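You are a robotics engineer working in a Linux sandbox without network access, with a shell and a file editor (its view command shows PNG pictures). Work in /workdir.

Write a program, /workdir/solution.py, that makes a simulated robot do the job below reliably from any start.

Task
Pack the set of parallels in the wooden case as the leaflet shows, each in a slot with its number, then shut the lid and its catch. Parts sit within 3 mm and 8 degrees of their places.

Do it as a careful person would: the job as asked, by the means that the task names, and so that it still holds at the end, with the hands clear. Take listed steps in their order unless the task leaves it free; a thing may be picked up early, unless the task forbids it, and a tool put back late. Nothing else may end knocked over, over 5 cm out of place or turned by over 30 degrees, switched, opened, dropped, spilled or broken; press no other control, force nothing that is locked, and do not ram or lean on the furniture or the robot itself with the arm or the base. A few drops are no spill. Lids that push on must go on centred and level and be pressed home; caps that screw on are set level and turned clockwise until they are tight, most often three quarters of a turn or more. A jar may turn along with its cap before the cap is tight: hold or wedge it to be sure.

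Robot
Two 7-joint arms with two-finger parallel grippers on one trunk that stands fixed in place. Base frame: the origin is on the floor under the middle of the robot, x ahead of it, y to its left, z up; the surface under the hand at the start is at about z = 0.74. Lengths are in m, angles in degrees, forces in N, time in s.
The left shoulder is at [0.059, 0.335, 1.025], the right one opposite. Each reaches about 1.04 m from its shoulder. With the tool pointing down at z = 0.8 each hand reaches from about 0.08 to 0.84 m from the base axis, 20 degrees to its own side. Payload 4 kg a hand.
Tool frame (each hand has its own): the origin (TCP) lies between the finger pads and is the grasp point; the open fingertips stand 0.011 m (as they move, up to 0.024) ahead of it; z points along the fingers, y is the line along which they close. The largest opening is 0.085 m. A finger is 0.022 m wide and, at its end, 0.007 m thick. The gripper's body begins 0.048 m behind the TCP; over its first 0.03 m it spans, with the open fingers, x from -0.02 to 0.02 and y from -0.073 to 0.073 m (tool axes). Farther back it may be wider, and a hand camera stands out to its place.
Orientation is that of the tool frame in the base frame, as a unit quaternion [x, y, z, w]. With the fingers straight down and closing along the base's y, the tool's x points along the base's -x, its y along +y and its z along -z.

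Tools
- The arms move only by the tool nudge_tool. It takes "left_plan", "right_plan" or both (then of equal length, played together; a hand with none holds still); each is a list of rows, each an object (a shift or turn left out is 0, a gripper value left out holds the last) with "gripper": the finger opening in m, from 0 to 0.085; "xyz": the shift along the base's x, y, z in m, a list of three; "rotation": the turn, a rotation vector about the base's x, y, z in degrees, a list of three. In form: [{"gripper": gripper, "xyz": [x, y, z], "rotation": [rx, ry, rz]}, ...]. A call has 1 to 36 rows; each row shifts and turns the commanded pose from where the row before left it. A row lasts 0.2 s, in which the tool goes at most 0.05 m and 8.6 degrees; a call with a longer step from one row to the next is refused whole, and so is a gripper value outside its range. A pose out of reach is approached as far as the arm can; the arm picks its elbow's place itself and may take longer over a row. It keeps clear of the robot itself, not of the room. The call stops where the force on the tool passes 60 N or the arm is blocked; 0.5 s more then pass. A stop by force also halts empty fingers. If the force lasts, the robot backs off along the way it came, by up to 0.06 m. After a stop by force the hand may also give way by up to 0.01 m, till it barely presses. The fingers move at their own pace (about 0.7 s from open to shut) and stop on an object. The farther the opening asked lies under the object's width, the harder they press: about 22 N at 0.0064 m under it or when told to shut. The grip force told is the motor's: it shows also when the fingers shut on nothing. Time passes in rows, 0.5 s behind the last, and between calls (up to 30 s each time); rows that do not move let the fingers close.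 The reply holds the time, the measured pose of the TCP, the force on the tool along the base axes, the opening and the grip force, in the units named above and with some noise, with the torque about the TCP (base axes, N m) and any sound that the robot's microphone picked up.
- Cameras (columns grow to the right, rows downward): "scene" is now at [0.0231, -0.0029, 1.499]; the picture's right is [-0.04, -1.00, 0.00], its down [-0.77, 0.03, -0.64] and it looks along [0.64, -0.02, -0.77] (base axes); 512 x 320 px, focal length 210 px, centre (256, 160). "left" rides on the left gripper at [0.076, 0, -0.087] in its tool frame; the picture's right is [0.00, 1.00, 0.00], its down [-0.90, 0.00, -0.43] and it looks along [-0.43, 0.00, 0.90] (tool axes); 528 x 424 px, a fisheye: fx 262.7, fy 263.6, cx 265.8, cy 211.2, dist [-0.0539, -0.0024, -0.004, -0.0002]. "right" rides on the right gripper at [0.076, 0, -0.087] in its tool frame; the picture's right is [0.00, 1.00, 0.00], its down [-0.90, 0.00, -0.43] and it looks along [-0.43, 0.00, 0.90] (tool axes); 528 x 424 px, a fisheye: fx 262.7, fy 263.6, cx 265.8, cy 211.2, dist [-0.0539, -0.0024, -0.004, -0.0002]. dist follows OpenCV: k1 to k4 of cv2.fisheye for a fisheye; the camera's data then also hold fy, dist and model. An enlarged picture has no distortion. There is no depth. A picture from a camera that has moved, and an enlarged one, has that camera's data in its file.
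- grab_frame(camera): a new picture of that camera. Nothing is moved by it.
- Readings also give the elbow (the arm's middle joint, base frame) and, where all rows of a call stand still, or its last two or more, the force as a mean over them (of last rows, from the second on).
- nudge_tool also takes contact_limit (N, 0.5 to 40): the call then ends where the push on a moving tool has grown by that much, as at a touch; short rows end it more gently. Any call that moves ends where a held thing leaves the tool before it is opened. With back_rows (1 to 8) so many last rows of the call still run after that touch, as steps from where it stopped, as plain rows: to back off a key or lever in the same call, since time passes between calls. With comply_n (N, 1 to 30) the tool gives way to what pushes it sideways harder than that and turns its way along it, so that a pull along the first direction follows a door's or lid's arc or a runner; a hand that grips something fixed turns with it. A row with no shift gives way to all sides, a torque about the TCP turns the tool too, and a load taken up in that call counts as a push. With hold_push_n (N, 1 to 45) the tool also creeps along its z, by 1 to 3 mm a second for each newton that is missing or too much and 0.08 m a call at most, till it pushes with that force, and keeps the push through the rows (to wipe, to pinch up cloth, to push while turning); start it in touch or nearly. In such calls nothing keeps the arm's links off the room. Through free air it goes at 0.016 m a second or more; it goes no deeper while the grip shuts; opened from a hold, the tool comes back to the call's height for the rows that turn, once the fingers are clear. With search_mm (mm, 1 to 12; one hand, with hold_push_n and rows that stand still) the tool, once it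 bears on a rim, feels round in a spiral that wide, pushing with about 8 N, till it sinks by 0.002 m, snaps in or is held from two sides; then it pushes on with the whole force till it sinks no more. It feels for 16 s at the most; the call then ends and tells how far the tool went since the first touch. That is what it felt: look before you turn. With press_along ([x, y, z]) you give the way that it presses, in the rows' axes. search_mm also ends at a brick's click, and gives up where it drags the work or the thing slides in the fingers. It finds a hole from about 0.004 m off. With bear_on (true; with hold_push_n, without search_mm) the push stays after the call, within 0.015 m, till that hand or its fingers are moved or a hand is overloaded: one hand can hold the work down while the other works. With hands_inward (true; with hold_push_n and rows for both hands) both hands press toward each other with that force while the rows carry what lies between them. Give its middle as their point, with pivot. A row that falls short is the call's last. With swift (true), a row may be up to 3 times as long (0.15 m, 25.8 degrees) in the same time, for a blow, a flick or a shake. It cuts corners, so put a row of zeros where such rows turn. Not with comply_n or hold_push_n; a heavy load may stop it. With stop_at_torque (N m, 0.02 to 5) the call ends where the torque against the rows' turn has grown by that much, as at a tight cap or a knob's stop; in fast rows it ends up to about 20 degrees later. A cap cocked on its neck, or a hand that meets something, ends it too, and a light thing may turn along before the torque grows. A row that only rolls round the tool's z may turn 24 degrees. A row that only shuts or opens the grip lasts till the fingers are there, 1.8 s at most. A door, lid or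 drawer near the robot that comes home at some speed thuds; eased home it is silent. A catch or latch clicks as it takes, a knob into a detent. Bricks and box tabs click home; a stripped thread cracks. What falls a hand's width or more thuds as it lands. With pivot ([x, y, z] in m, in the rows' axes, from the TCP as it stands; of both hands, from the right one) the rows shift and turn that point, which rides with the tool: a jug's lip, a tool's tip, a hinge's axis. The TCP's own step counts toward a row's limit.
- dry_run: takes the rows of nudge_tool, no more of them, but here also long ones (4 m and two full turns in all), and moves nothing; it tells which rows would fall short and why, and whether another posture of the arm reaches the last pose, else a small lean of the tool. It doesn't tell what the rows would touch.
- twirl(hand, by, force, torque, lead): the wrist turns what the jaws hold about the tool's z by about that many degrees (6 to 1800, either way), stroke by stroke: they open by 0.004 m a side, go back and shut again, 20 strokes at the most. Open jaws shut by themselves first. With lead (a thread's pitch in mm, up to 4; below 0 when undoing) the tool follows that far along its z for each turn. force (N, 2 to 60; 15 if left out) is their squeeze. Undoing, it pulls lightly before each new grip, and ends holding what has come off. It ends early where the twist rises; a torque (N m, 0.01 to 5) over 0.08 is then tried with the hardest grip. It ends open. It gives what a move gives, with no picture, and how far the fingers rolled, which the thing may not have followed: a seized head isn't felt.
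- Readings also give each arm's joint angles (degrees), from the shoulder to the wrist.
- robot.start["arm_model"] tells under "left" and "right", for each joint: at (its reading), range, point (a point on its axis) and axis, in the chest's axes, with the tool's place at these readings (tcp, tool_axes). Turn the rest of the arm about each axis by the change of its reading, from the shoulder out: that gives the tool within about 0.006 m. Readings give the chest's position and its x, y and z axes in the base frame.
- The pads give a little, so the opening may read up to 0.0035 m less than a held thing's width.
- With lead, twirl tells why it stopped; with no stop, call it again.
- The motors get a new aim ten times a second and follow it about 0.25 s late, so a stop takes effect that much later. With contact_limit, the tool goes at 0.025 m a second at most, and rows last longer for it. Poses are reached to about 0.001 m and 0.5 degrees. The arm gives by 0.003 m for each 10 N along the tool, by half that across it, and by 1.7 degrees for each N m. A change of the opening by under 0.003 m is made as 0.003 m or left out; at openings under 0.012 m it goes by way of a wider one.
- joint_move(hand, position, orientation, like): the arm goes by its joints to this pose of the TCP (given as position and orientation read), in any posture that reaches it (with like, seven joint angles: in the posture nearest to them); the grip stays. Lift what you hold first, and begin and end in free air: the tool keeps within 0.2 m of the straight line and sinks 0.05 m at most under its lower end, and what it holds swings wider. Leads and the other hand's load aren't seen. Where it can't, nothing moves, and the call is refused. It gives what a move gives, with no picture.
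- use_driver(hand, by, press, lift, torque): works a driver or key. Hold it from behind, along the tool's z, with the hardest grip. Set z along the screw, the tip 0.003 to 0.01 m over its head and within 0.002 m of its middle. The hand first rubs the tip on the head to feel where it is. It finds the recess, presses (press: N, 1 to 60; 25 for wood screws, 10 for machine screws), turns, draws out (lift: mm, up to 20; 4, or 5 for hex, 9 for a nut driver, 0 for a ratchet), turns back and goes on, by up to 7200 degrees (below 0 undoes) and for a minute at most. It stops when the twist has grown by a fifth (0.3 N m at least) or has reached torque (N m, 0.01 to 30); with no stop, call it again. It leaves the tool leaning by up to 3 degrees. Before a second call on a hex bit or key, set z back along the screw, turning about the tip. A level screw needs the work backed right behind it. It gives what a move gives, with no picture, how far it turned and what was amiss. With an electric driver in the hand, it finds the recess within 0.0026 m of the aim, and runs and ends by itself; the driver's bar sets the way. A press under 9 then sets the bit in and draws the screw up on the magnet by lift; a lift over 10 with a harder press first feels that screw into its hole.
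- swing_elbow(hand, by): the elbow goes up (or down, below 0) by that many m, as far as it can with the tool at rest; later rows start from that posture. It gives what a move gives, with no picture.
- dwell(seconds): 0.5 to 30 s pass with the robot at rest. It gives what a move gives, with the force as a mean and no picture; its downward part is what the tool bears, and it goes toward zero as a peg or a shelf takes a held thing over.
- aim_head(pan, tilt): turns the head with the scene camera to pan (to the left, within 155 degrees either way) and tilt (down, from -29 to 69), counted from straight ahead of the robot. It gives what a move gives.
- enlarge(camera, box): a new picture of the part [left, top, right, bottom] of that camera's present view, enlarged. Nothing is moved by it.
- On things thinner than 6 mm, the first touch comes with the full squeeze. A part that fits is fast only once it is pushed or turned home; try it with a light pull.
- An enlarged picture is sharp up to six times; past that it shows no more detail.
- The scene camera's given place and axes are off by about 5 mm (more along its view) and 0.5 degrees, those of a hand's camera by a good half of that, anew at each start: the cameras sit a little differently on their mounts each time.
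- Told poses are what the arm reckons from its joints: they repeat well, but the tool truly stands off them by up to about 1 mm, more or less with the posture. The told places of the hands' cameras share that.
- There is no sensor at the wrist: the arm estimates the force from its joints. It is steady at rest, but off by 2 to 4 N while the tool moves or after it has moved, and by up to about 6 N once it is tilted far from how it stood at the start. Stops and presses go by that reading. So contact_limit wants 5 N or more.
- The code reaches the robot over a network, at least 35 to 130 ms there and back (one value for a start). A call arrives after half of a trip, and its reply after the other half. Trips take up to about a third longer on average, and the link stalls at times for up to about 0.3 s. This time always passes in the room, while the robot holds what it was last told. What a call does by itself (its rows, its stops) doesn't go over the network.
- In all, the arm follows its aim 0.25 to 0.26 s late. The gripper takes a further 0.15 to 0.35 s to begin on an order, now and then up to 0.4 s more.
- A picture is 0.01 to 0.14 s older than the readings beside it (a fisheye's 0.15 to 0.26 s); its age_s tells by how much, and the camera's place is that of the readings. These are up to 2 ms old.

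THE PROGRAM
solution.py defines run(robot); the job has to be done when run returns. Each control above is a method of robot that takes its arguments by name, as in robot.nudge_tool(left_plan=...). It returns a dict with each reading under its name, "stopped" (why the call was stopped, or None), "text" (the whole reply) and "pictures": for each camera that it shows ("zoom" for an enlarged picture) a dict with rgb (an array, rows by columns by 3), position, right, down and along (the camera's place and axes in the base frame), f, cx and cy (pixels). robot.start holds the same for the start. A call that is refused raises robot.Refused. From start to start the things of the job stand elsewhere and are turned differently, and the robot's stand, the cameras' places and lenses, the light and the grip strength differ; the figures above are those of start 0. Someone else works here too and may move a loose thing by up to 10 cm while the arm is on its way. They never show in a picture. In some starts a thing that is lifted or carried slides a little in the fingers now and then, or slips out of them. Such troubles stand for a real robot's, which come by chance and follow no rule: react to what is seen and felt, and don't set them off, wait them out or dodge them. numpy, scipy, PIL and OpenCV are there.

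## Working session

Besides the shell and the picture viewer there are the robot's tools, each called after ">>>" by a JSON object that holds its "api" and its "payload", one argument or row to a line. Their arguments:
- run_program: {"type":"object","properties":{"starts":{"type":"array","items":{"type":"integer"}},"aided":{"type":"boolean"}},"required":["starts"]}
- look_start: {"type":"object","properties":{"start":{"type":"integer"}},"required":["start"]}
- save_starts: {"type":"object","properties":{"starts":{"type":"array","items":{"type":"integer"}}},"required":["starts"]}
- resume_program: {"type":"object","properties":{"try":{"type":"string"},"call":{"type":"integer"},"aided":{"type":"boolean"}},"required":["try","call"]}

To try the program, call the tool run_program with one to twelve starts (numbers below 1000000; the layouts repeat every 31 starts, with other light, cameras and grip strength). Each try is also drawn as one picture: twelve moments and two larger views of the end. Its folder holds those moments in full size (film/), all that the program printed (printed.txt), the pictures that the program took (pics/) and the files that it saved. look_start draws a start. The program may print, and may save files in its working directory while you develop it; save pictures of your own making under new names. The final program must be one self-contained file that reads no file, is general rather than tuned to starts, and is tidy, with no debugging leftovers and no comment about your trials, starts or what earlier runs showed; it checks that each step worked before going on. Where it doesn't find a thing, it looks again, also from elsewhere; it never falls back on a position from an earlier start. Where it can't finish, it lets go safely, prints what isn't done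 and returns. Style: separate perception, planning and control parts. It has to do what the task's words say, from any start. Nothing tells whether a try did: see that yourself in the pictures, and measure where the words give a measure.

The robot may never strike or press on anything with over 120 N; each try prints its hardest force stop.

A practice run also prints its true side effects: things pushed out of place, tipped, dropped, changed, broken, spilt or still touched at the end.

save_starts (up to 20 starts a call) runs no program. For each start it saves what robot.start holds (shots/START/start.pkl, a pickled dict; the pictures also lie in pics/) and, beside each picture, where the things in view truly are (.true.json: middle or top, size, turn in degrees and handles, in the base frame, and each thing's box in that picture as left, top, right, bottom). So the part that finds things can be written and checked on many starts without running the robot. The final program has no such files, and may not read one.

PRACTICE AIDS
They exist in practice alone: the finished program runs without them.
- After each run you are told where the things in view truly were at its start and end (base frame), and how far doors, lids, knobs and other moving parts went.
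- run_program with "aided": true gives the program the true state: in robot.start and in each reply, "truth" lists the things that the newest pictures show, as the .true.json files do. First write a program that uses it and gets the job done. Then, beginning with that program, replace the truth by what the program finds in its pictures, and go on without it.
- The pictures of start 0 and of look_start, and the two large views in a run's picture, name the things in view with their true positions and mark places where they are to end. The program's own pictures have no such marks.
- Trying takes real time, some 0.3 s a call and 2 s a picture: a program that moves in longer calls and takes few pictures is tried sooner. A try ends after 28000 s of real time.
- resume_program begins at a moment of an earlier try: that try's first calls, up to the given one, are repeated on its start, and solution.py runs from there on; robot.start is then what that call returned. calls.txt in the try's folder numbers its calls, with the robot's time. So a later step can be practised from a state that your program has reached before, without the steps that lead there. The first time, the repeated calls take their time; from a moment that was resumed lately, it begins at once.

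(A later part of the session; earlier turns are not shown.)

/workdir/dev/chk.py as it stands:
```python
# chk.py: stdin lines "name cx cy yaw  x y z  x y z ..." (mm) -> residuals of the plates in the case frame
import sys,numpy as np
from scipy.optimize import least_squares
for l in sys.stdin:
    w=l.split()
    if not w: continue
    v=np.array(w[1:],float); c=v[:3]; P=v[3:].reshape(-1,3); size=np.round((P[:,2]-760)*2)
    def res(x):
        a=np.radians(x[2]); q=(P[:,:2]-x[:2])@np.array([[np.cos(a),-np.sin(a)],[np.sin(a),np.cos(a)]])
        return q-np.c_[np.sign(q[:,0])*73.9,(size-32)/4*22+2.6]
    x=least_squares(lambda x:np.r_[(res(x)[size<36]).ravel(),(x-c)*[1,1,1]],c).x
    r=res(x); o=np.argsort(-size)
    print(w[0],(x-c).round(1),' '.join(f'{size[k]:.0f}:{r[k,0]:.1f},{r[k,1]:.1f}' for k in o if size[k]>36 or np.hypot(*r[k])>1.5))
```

```bash
cd /workdir && export OMP_NUM_THREADS=1 && python3 dev/chk.py <<'E'
363 593 -5 87  627 68 773 671 65 769 554 -78 779 649 66 771 583 69 777 510 -75 783 605 68 775 532 -77 781 598 -78 775 664 -81 769 539 73 781 620 -79 773 561 71 779 515 74 783 576 -77 777
364 602 -6 27  550 -66 773 570 -105 769 652 60 779 633 99 783 672 21 775 642 79 781 540 -46 775 702 -38 769 511 12 781 682 1 773 521 -7 779 501 32 783 530 -27 777
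365 692 -34 -22  613 -36 773 597 -77 769 790 12 783 621 -16 775 781 -8 781 742 -111 771 757 -69 775 734 -131 769 645 46 781 749 -90 773 637 26 779 653 66 783 767 -49 777
366 575 16 127  502 53 779 572 106 771 520 66 777 557 -91 783 537 80 775 485 40 781 627 -38 775
367 495 -36 89  524 -111 773 546 -112 771 480 -111 777 414 -109 783 502 -111 775 436 -110 781 549 38 771 504 39 775 570 37 769 439 39 781 527 38 773 461 39 779 417 40 783 483 39 777
368 653 96 160  734 99 773 749 140 769 711 37 779 603 171 771 719 57 777 696 -4 783 726 78 775 704 16 781 742 120 771 587 129 775 610 191 769 565 67 781 595 150 773 572 88 779 557 47 783
369 577 -47 -8  500 -67 773 495 -111 769 509 -2 779 498 -89 771 506 -24 777 515 42 783 503 -46 775 512 20 781 644 -109 771 650 -66 775 641 -131 769 657 0 781 647 -87 773 656 -22 779 662 22 783
370 594 19 127  574 96 773 698 4 769 521 56 779 592 109 771 539 69 777 575 -88 783 557 83 775 504 43 781 610 -62 779 485 31 783 628 -49 777
371 613 -45 81  655 22 773 699 15 769 590 33 779 677 18 771 612 29 777 523 -106 783 634 26 775 545 -109 781 653 -126 771 610 -119 775 675 -130 769 569 38 781 632 -122 773 566 -112 779 547 42 783
372 636 26 -177  710 60 773 708 104 769 565 -13 779 709 82 771 564 9 777 567 -57 783 711 38 775 712 -29 781
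373 607 -17 82  647 52 773 691 46 769 561 -86 779 669 48 771 604 58 777 517 -79 783 626 55 775 539 -83 781 648 -97 771 605 -90 775 670 -100 769 560 66 781 626 -93 773 582 62 779 539 69 783
392 681 27 178  755 55 773 758 98 769 606 -6 779 756 77 771 755 11 777 605 -50 783 754 32 775 605 -28 781 609 82 771 608 38 775 610 104 769 753 -34 781 608 60 773 607 16 777
E
python3 - <<'E'
import cv2,glob,numpy as np
ims=[]
for s in [363,364,365,366,367,368,369,370,371,372,373,392]:
    f=sorted(glob.glob(f'/workdir/runs/050_start{s}/film/*.png'))[-1]
    im=cv2.imread(f); print(s,im.shape)
    im=cv2.resize(im,(500,int(500*im.shape[0]/im.shape[1])),interpolation=cv2.INTER_AREA); cv2.putText(im,str(s),(5,40),0,0.8,(0,0,255),2); ims.append(im)
cv2.imwrite('/workdir/pics/end050.png',np.vstack([np.hstack(ims[i:i+4]) for i in range(0,12,4)]))
E
```

```text
363 [0.1 0.4 0.3] 46:-0.4,0.1 46:0.9,2.2 42:1.0,0.2 42:-1.4,-0.0 38:-1.3,-0.0 38:0.1,0.1
364 [ 0.2  0.6 -0. ] 46:0.9,-0.6 46:0.7,-0.4 42:0.5,-0.8 42:-0.1,-0.5 38:0.2,0.0 38:0.8,-0.2
365 [ 0.4 -0.7  0.5] 46:-0.2,-0.4 46:0.4,-0.3 42:0.2,0.1 42:-1.2,-0.3 38:0.1,0.6
366 [ 0.3 -0.3  0.3] 46:0.1,-0.4 42:0.1,-0.5 38:0.1,0.1
367 [-0.1 -0.   0. ] 46:-0.5,0.1 46:0.8,-0.4 42:0.1,-0.4 42:-1.1,0.1 38:0.5,-0.4
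368 [ 0.9 -0.2 -0.2] 46:-0.1,-0.4 46:0.2,-0.3 42:-0.4,0.2 42:-0.7,0.0 38:-0.0,-0.1 38:0.3,0.0
369 [ 0.7 -0.2  0.3] 46:-0.1,0.4 46:0.4,0.3 42:-1.6,-0.2 42:-0.2,0.2 38:-0.2,0.0 38:0.4,-0.1
370 [ 0.3 -0.5 -0.1] 46:0.3,-0.2 46:1.7,0.3 42:-0.1,-0.1 38:0.1,0.5 38:0.1,0.2
371 [ 0.5 -0.3 -0.3] 46:-0.6,-0.2 46:1.5,0.1 42:1.1,-0.2 42:-0.0,-0.4 38:-0.4,0.2 38:0.4,0.4
372 [ 1.3  0.2 -0.4] 46:0.1,0.3 42:1.8,0.9 38:0.1,0.2
373 [-0.2  0.4 -0.2] 46:-0.7,0.4 46:1.1,-0.3 42:1.2,0.5 42:-1.5,0.0 38:-1.3,-0.2 38:0.3,0.2
392 [-0.1 -0.1 -0.1] 46:-0.8,0.0 42:-0.0,0.0 42:-0.3,0.7 38:-0.2,0.0
363 (400, 640, 3)
364 (400, 640, 3)
365 (400, 640, 3)
366 (400, 640, 3)
367 (400, 640, 3)
368 (400, 640, 3)
369 (400, 640, 3)
370 (400, 640, 3)
371 (400, 640, 3)
372 (400, 640, 3)
373 (400, 640, 3)
392 (400, 640, 3)
```

View /workdir/runs/050_start363/film.png

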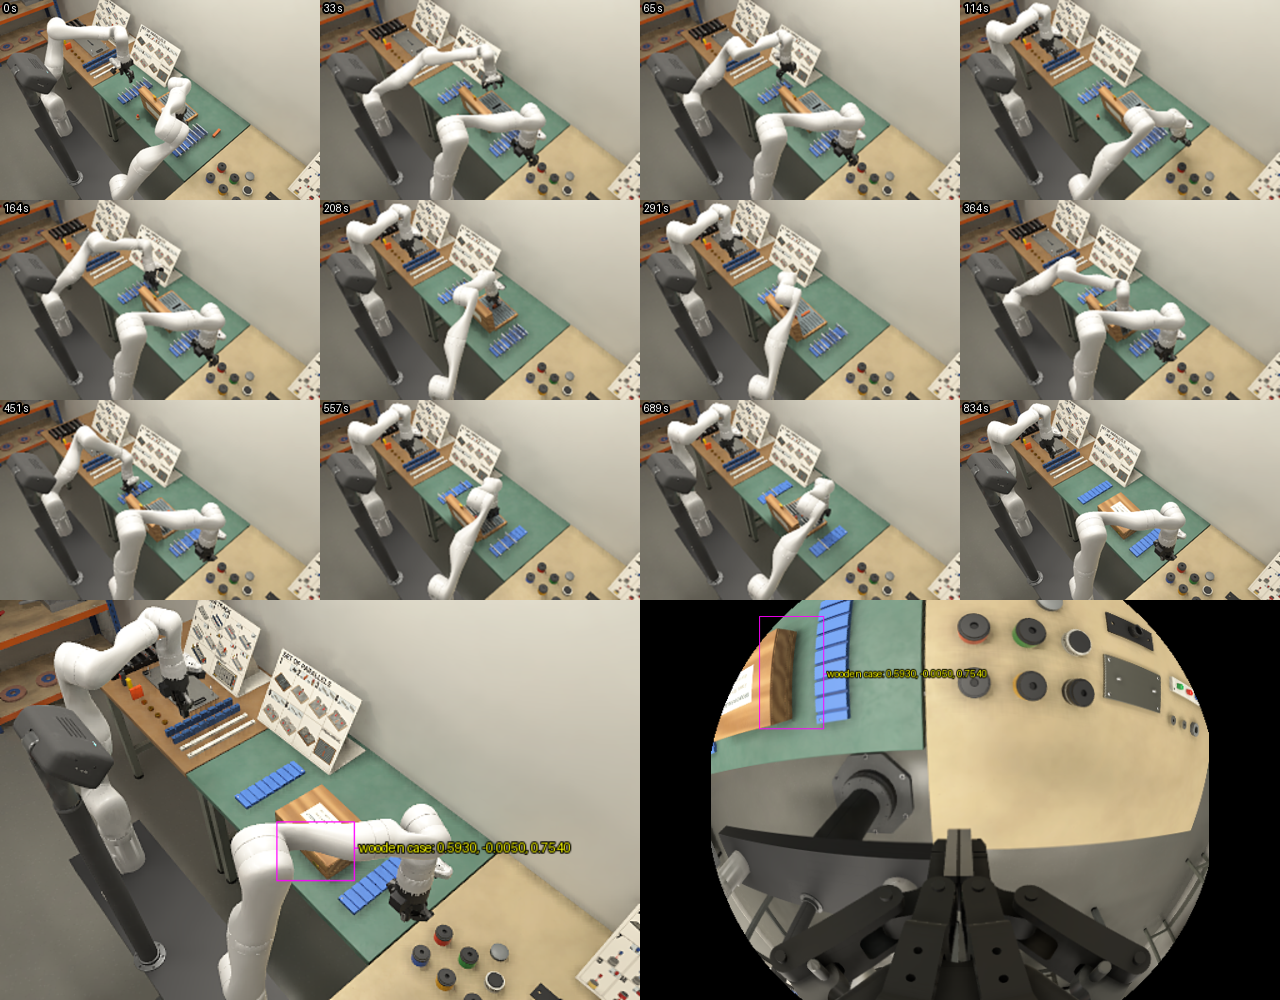

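```bash
cd /workdir && export OMP_NUM_THREADS=1 && tail -8 runs/050_start363/calls.txt | cut -c1-220; for s in 363 364 365 366 367 368 369 370 371 372 373 392; do echo -n "$s: "; grep -c -i click runs/050_start$s/calls.txt; done; grep -n "def " src/60_close.py; python3 - <<'E'
import cv2,glob,numpy as np
ims=[]
for s in [363,364,365,366,367,368,369,370,371,372,373,392]:
    fs=sorted(glob.glob(f'/workdir/runs/050_start{s}/pics/*.png'),key=lambda f:int(f.split('/')[-1].split('_')[0]))
    im=cv2.imread(fs[-1]); 
    im=cv2.resize(im,(480,385),interpolation=cv2.INTER_AREA); cv2.putText(im,str(s),(5,40),0,0.8,(0,0,255),2); ims.append(im)
cv2.imwrite('/workdir/pics/last050.png',np.vstack([np.hstack(ims[i:i+4]) for i in range(0,12,4)]))
E
```

```text
415 817.0 s nudge_tool
416 819.4 s nudge_tool
417 819.4 s enlarge
418 822.6 s nudge_tool
419 826.7 s nudge_tool
420 827.8 s nudge_tool
421 829.6 s nudge_tool
422 833.5 s nudge_tool
363: 0
364: 0
365: 0
366: 0
367: 0
368: 0
369: 0
370: 0
371: 0
372: 0
373: 0
392: 0
4:    def draw_case_near(self):
14:    def drag_case(self, move, legs):
34:    def lower_lid(self):
51:    def shut_lid(self):
61:    def see_lid_shut(self):
74:    def shut_catch(self):
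92:    def pack_tools(self):
103:    def pack_parallels(self):
112:    def stand_clear(self):
118:def run(robot):
```

View /workdir/pics/end050.png

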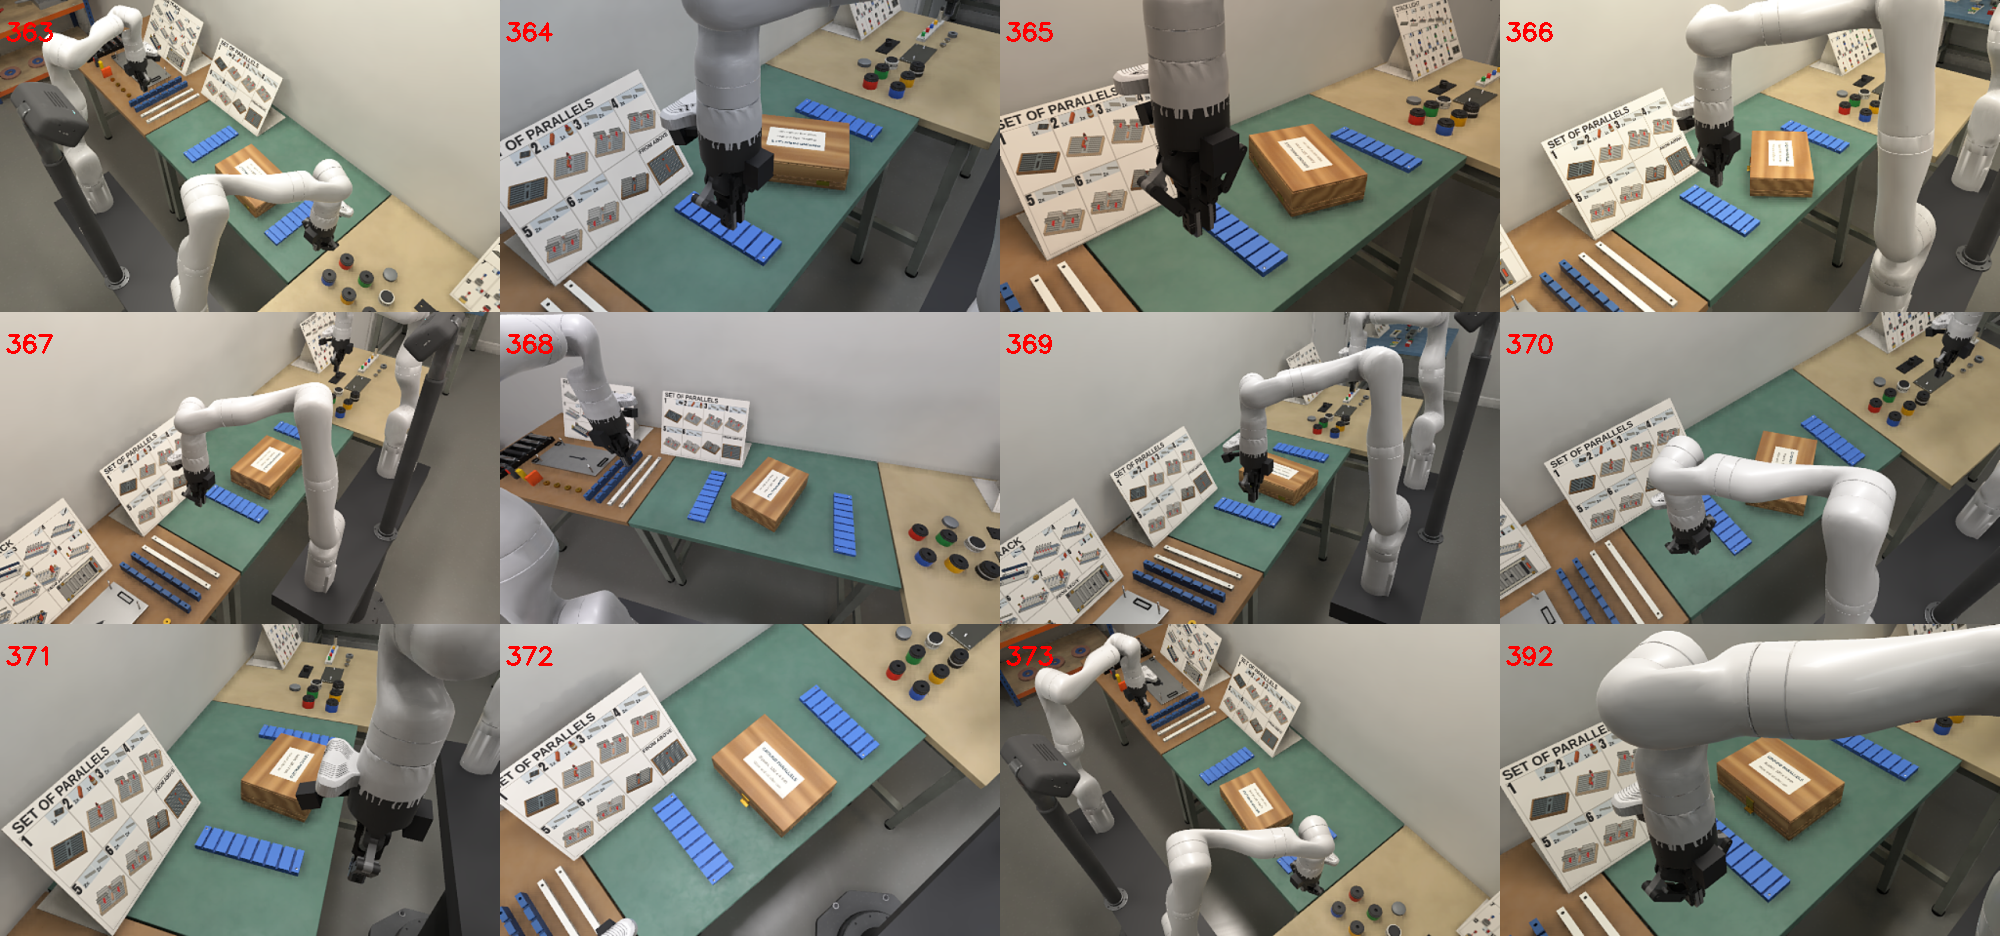

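View /workdir/pics/last050.png

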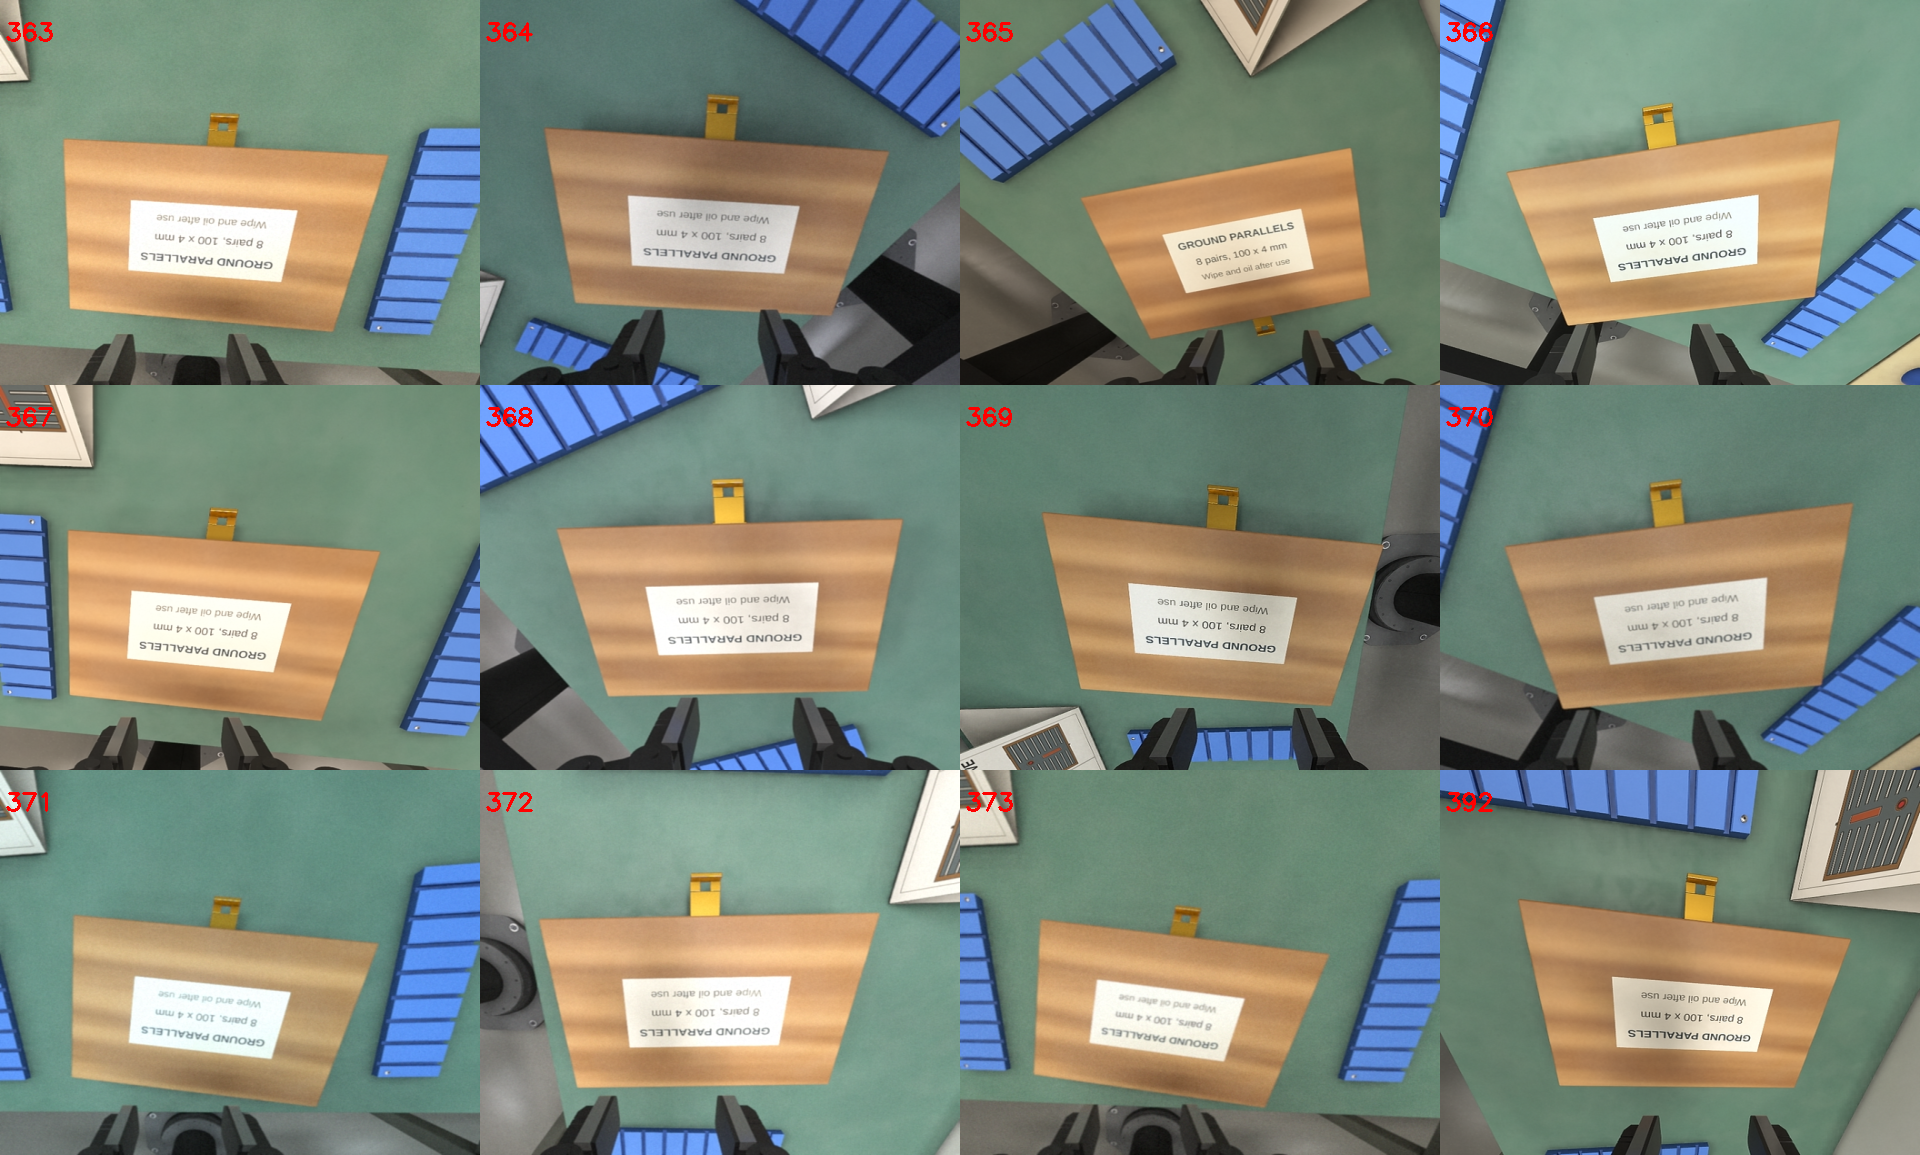

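```bash
cd /workdir && export OMP_NUM_THREADS=1 && sed -n 30,150p src/60_close.py; python3 - <<'E'
import cv2,glob,numpy as np
ims=[]
for s,(x,y) in [(372,(315,228)),(392,(330,235)),(366,(320,215)),(368,(300,240))]:
    f=sorted(glob.glob(f'/workdir/runs/050_start{s}/film/*.png'))[-1]
    im=cv2.imread(f)[y-50:y+50,x-50:x+50]
    im=cv2.resize(im,(500,500),interpolation=cv2.INTER_CUBIC); cv2.putText(im,str(s),(5,40),0,0.8,(0,0,255),2); ims.append(im)
cv2.imwrite('/workdir/pics/catch050.png',np.hstack(ims))
E
```

```text
        arm.release(move.grip.opening)
        arm.shift(LIFT * UP)
        self.inspect(arm, move.part)

    def lower_lid(self):
        """Pinches the hasp by its edges, and eases the lid down by it."""
        bench, plan = self.bench, plan_lid(self.reaches, self.bench)
        if plan is None:
            raise Trouble('the lid is out of reach')
        arm, tools = self.arm_of(plan[0]), plan[1]
        back = -35 * MM * tools[0].R[:, 2]
        arm.travel(arm.reach.pose(tools[0].shifted(back)), bench.boxes(), HASP_GAP, rest=1)
        if not (arm.steer(tools[:1], rest=1, contact_limit=10) and arm.pinch(HASP_WIDTH)):
            arm.release(HASP_GAP)
            arm.shift(back)
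            raise Trouble('the hasp did not come between the fingers')
        arm.sweep(tools[1:], contact_limit=20)
        log('  lid', show(tools[-1].inverse() @ arm.tool), arm.read('wrist_force'), arm.read('grip_width'))
        arm.release(HASP_GAP)
        arm.shift(bench.case.R @ np.array([0, -12, 80]) * MM)

    def shut_lid(self):
        bench = self.bench
        for _ in range(3):
            with attempt():
                self.lower_lid()
            if self.see_lid_shut():
                return
            self.find_case_again(self.nearest_arm(bench.case.p))
        raise Trouble('the lid could not be shut')

    def see_lid_shut(self):
        """Looks whether the lid lies on the case, and measures the case by it."""
        bench, top = self.bench, self.bench.case.shifted(LID_DEPTH * UP)
        bench.lid = LID_OPEN
        arm = min(self.arms, key=lambda arm: level_distance(arm.aim, top.p))
        for view in self.close_views(arm, top(1.1 * rectangle(*CASE_HALF)), eyes_over(top.p, 0.28)):
            case = refine_shut_case(view, bench.case)
            if case is not None:
                bench.lid = 0.0
                bench.place_case(case)
                return True
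        return False

    def shut_catch(self):
        """Folds the hasp down with the fingertips, and presses it home till it clicks."""
        for _ in range(3):
            plan = plan_catch(self.reaches, self.bench)
            if plan is None:
                raise Trouble('the catch is out of reach')
            arm, tools = self.arm_of(plan[0]), plan[1]
            arm.travel(arm.reach.pose(tools[0].shifted(20 * MM * UP)), self.bench.boxes(), 0.0, rest=1)
            clicks = arm.clicks
            arm.sweep(tools, contact_limit=15)
            log('  catch', show(tools[-1].inverse() @ arm.tool), arm.read('wrist_force'), arm.clicks - clicks)
            arm.shift(-20 * MM * self.bench.case.R[:, 1])
            arm.shift(80 * MM * UP)
            if arm.clicks > clicks:
                return
            self.see_lid_shut()
        raise Trouble('the catch did not click')

    def pack_tools(self):
        """Packs the oilstone and the oil bottle, and brings the case within reach."""
        if go_straight(self.reaches, self.bench, BOTTLE):
            with attempt():
                self.pack(BOTTLE)
        for _ in range(3):
            with attempt():
                self.pack(STONE)
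                self.draw_case_near()
                return self.pack(BOTTLE)

    def pack_parallels(self):
        """Packs them from the tallest on; a part that can't be had waits till the others are gone."""
        for kind in [*PARALLELS.values(), *ALL_KINDS, *ALL_KINDS]:
            with attempt():
                self.pack(kind)
        left = [kind.name for kind in ALL_KINDS if self.bench.free_seats(kind)]
        if left:
            raise Trouble(f'there is an empty place for: {", ".join(left)}')

    def stand_clear(self):
        self.empty_hands()
        for arm in self.arms:
            self.rest(arm)


def run(robot):
    job = Job(robot)
    log(job=job)
    steps = [('finding the case and the parts', job.survey),
             ('packing the oilstone and the oil bottle', job.pack_tools),
             ('packing the parts', job.pack_parallels),
             ('shutting the lid', job.shut_lid),
             ('shutting the catch', job.shut_catch)]
    try:
        while steps:
            steps[0][1]()
            steps.pop(0)
    except (Hopeless, Trouble, robot.Refused) as trouble:
        print(f'Stopped: {trouble}. Not done: {"; ".join(name for name, _ in steps)}.')
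        log('STOPPED', trouble)
    try:
        if job.bench is not None:
            job.stand_clear()
    except (Trouble, robot.Refused) as trouble:
        print(f'The hands are not at rest: {trouble}.')
```

View /workdir/pics/catch050.png

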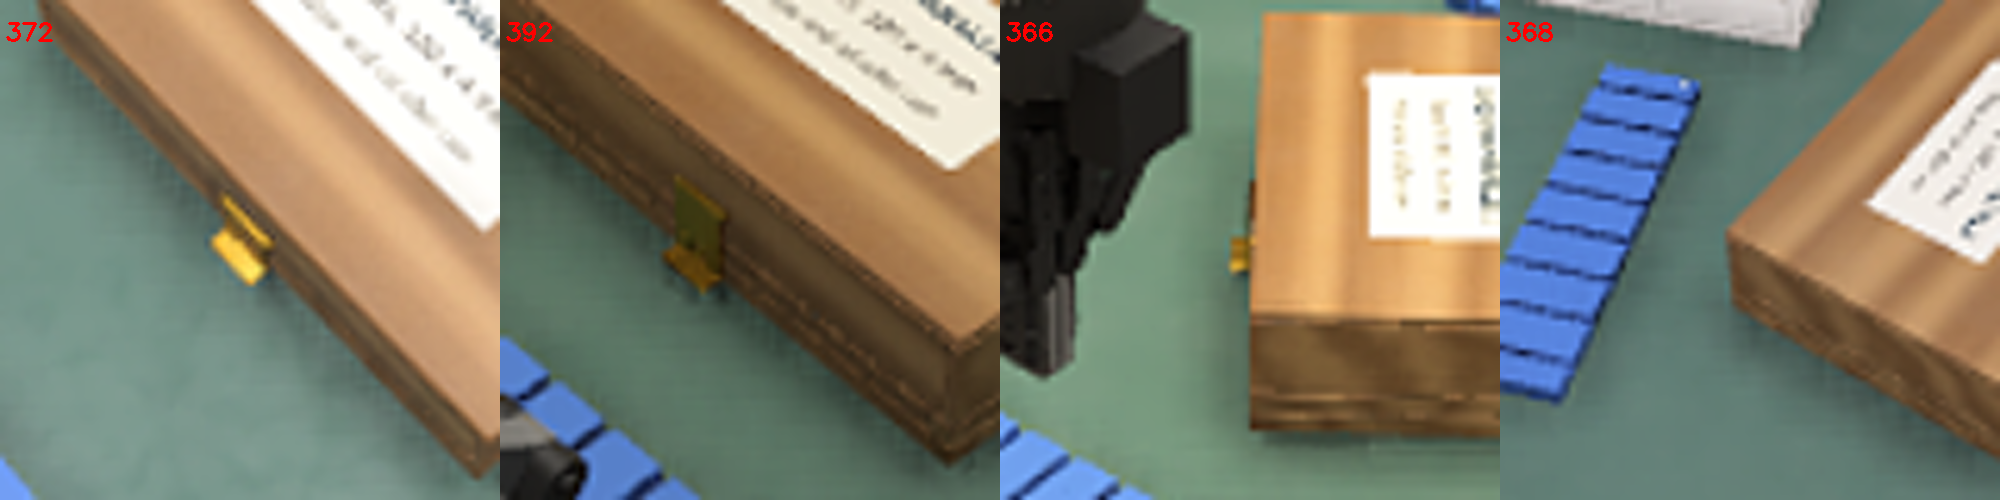

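```bash
cd /workdir; md5sum solution.py
```

```text
f0a670591f2abb2d62a800497116fa5c  solution.py
```

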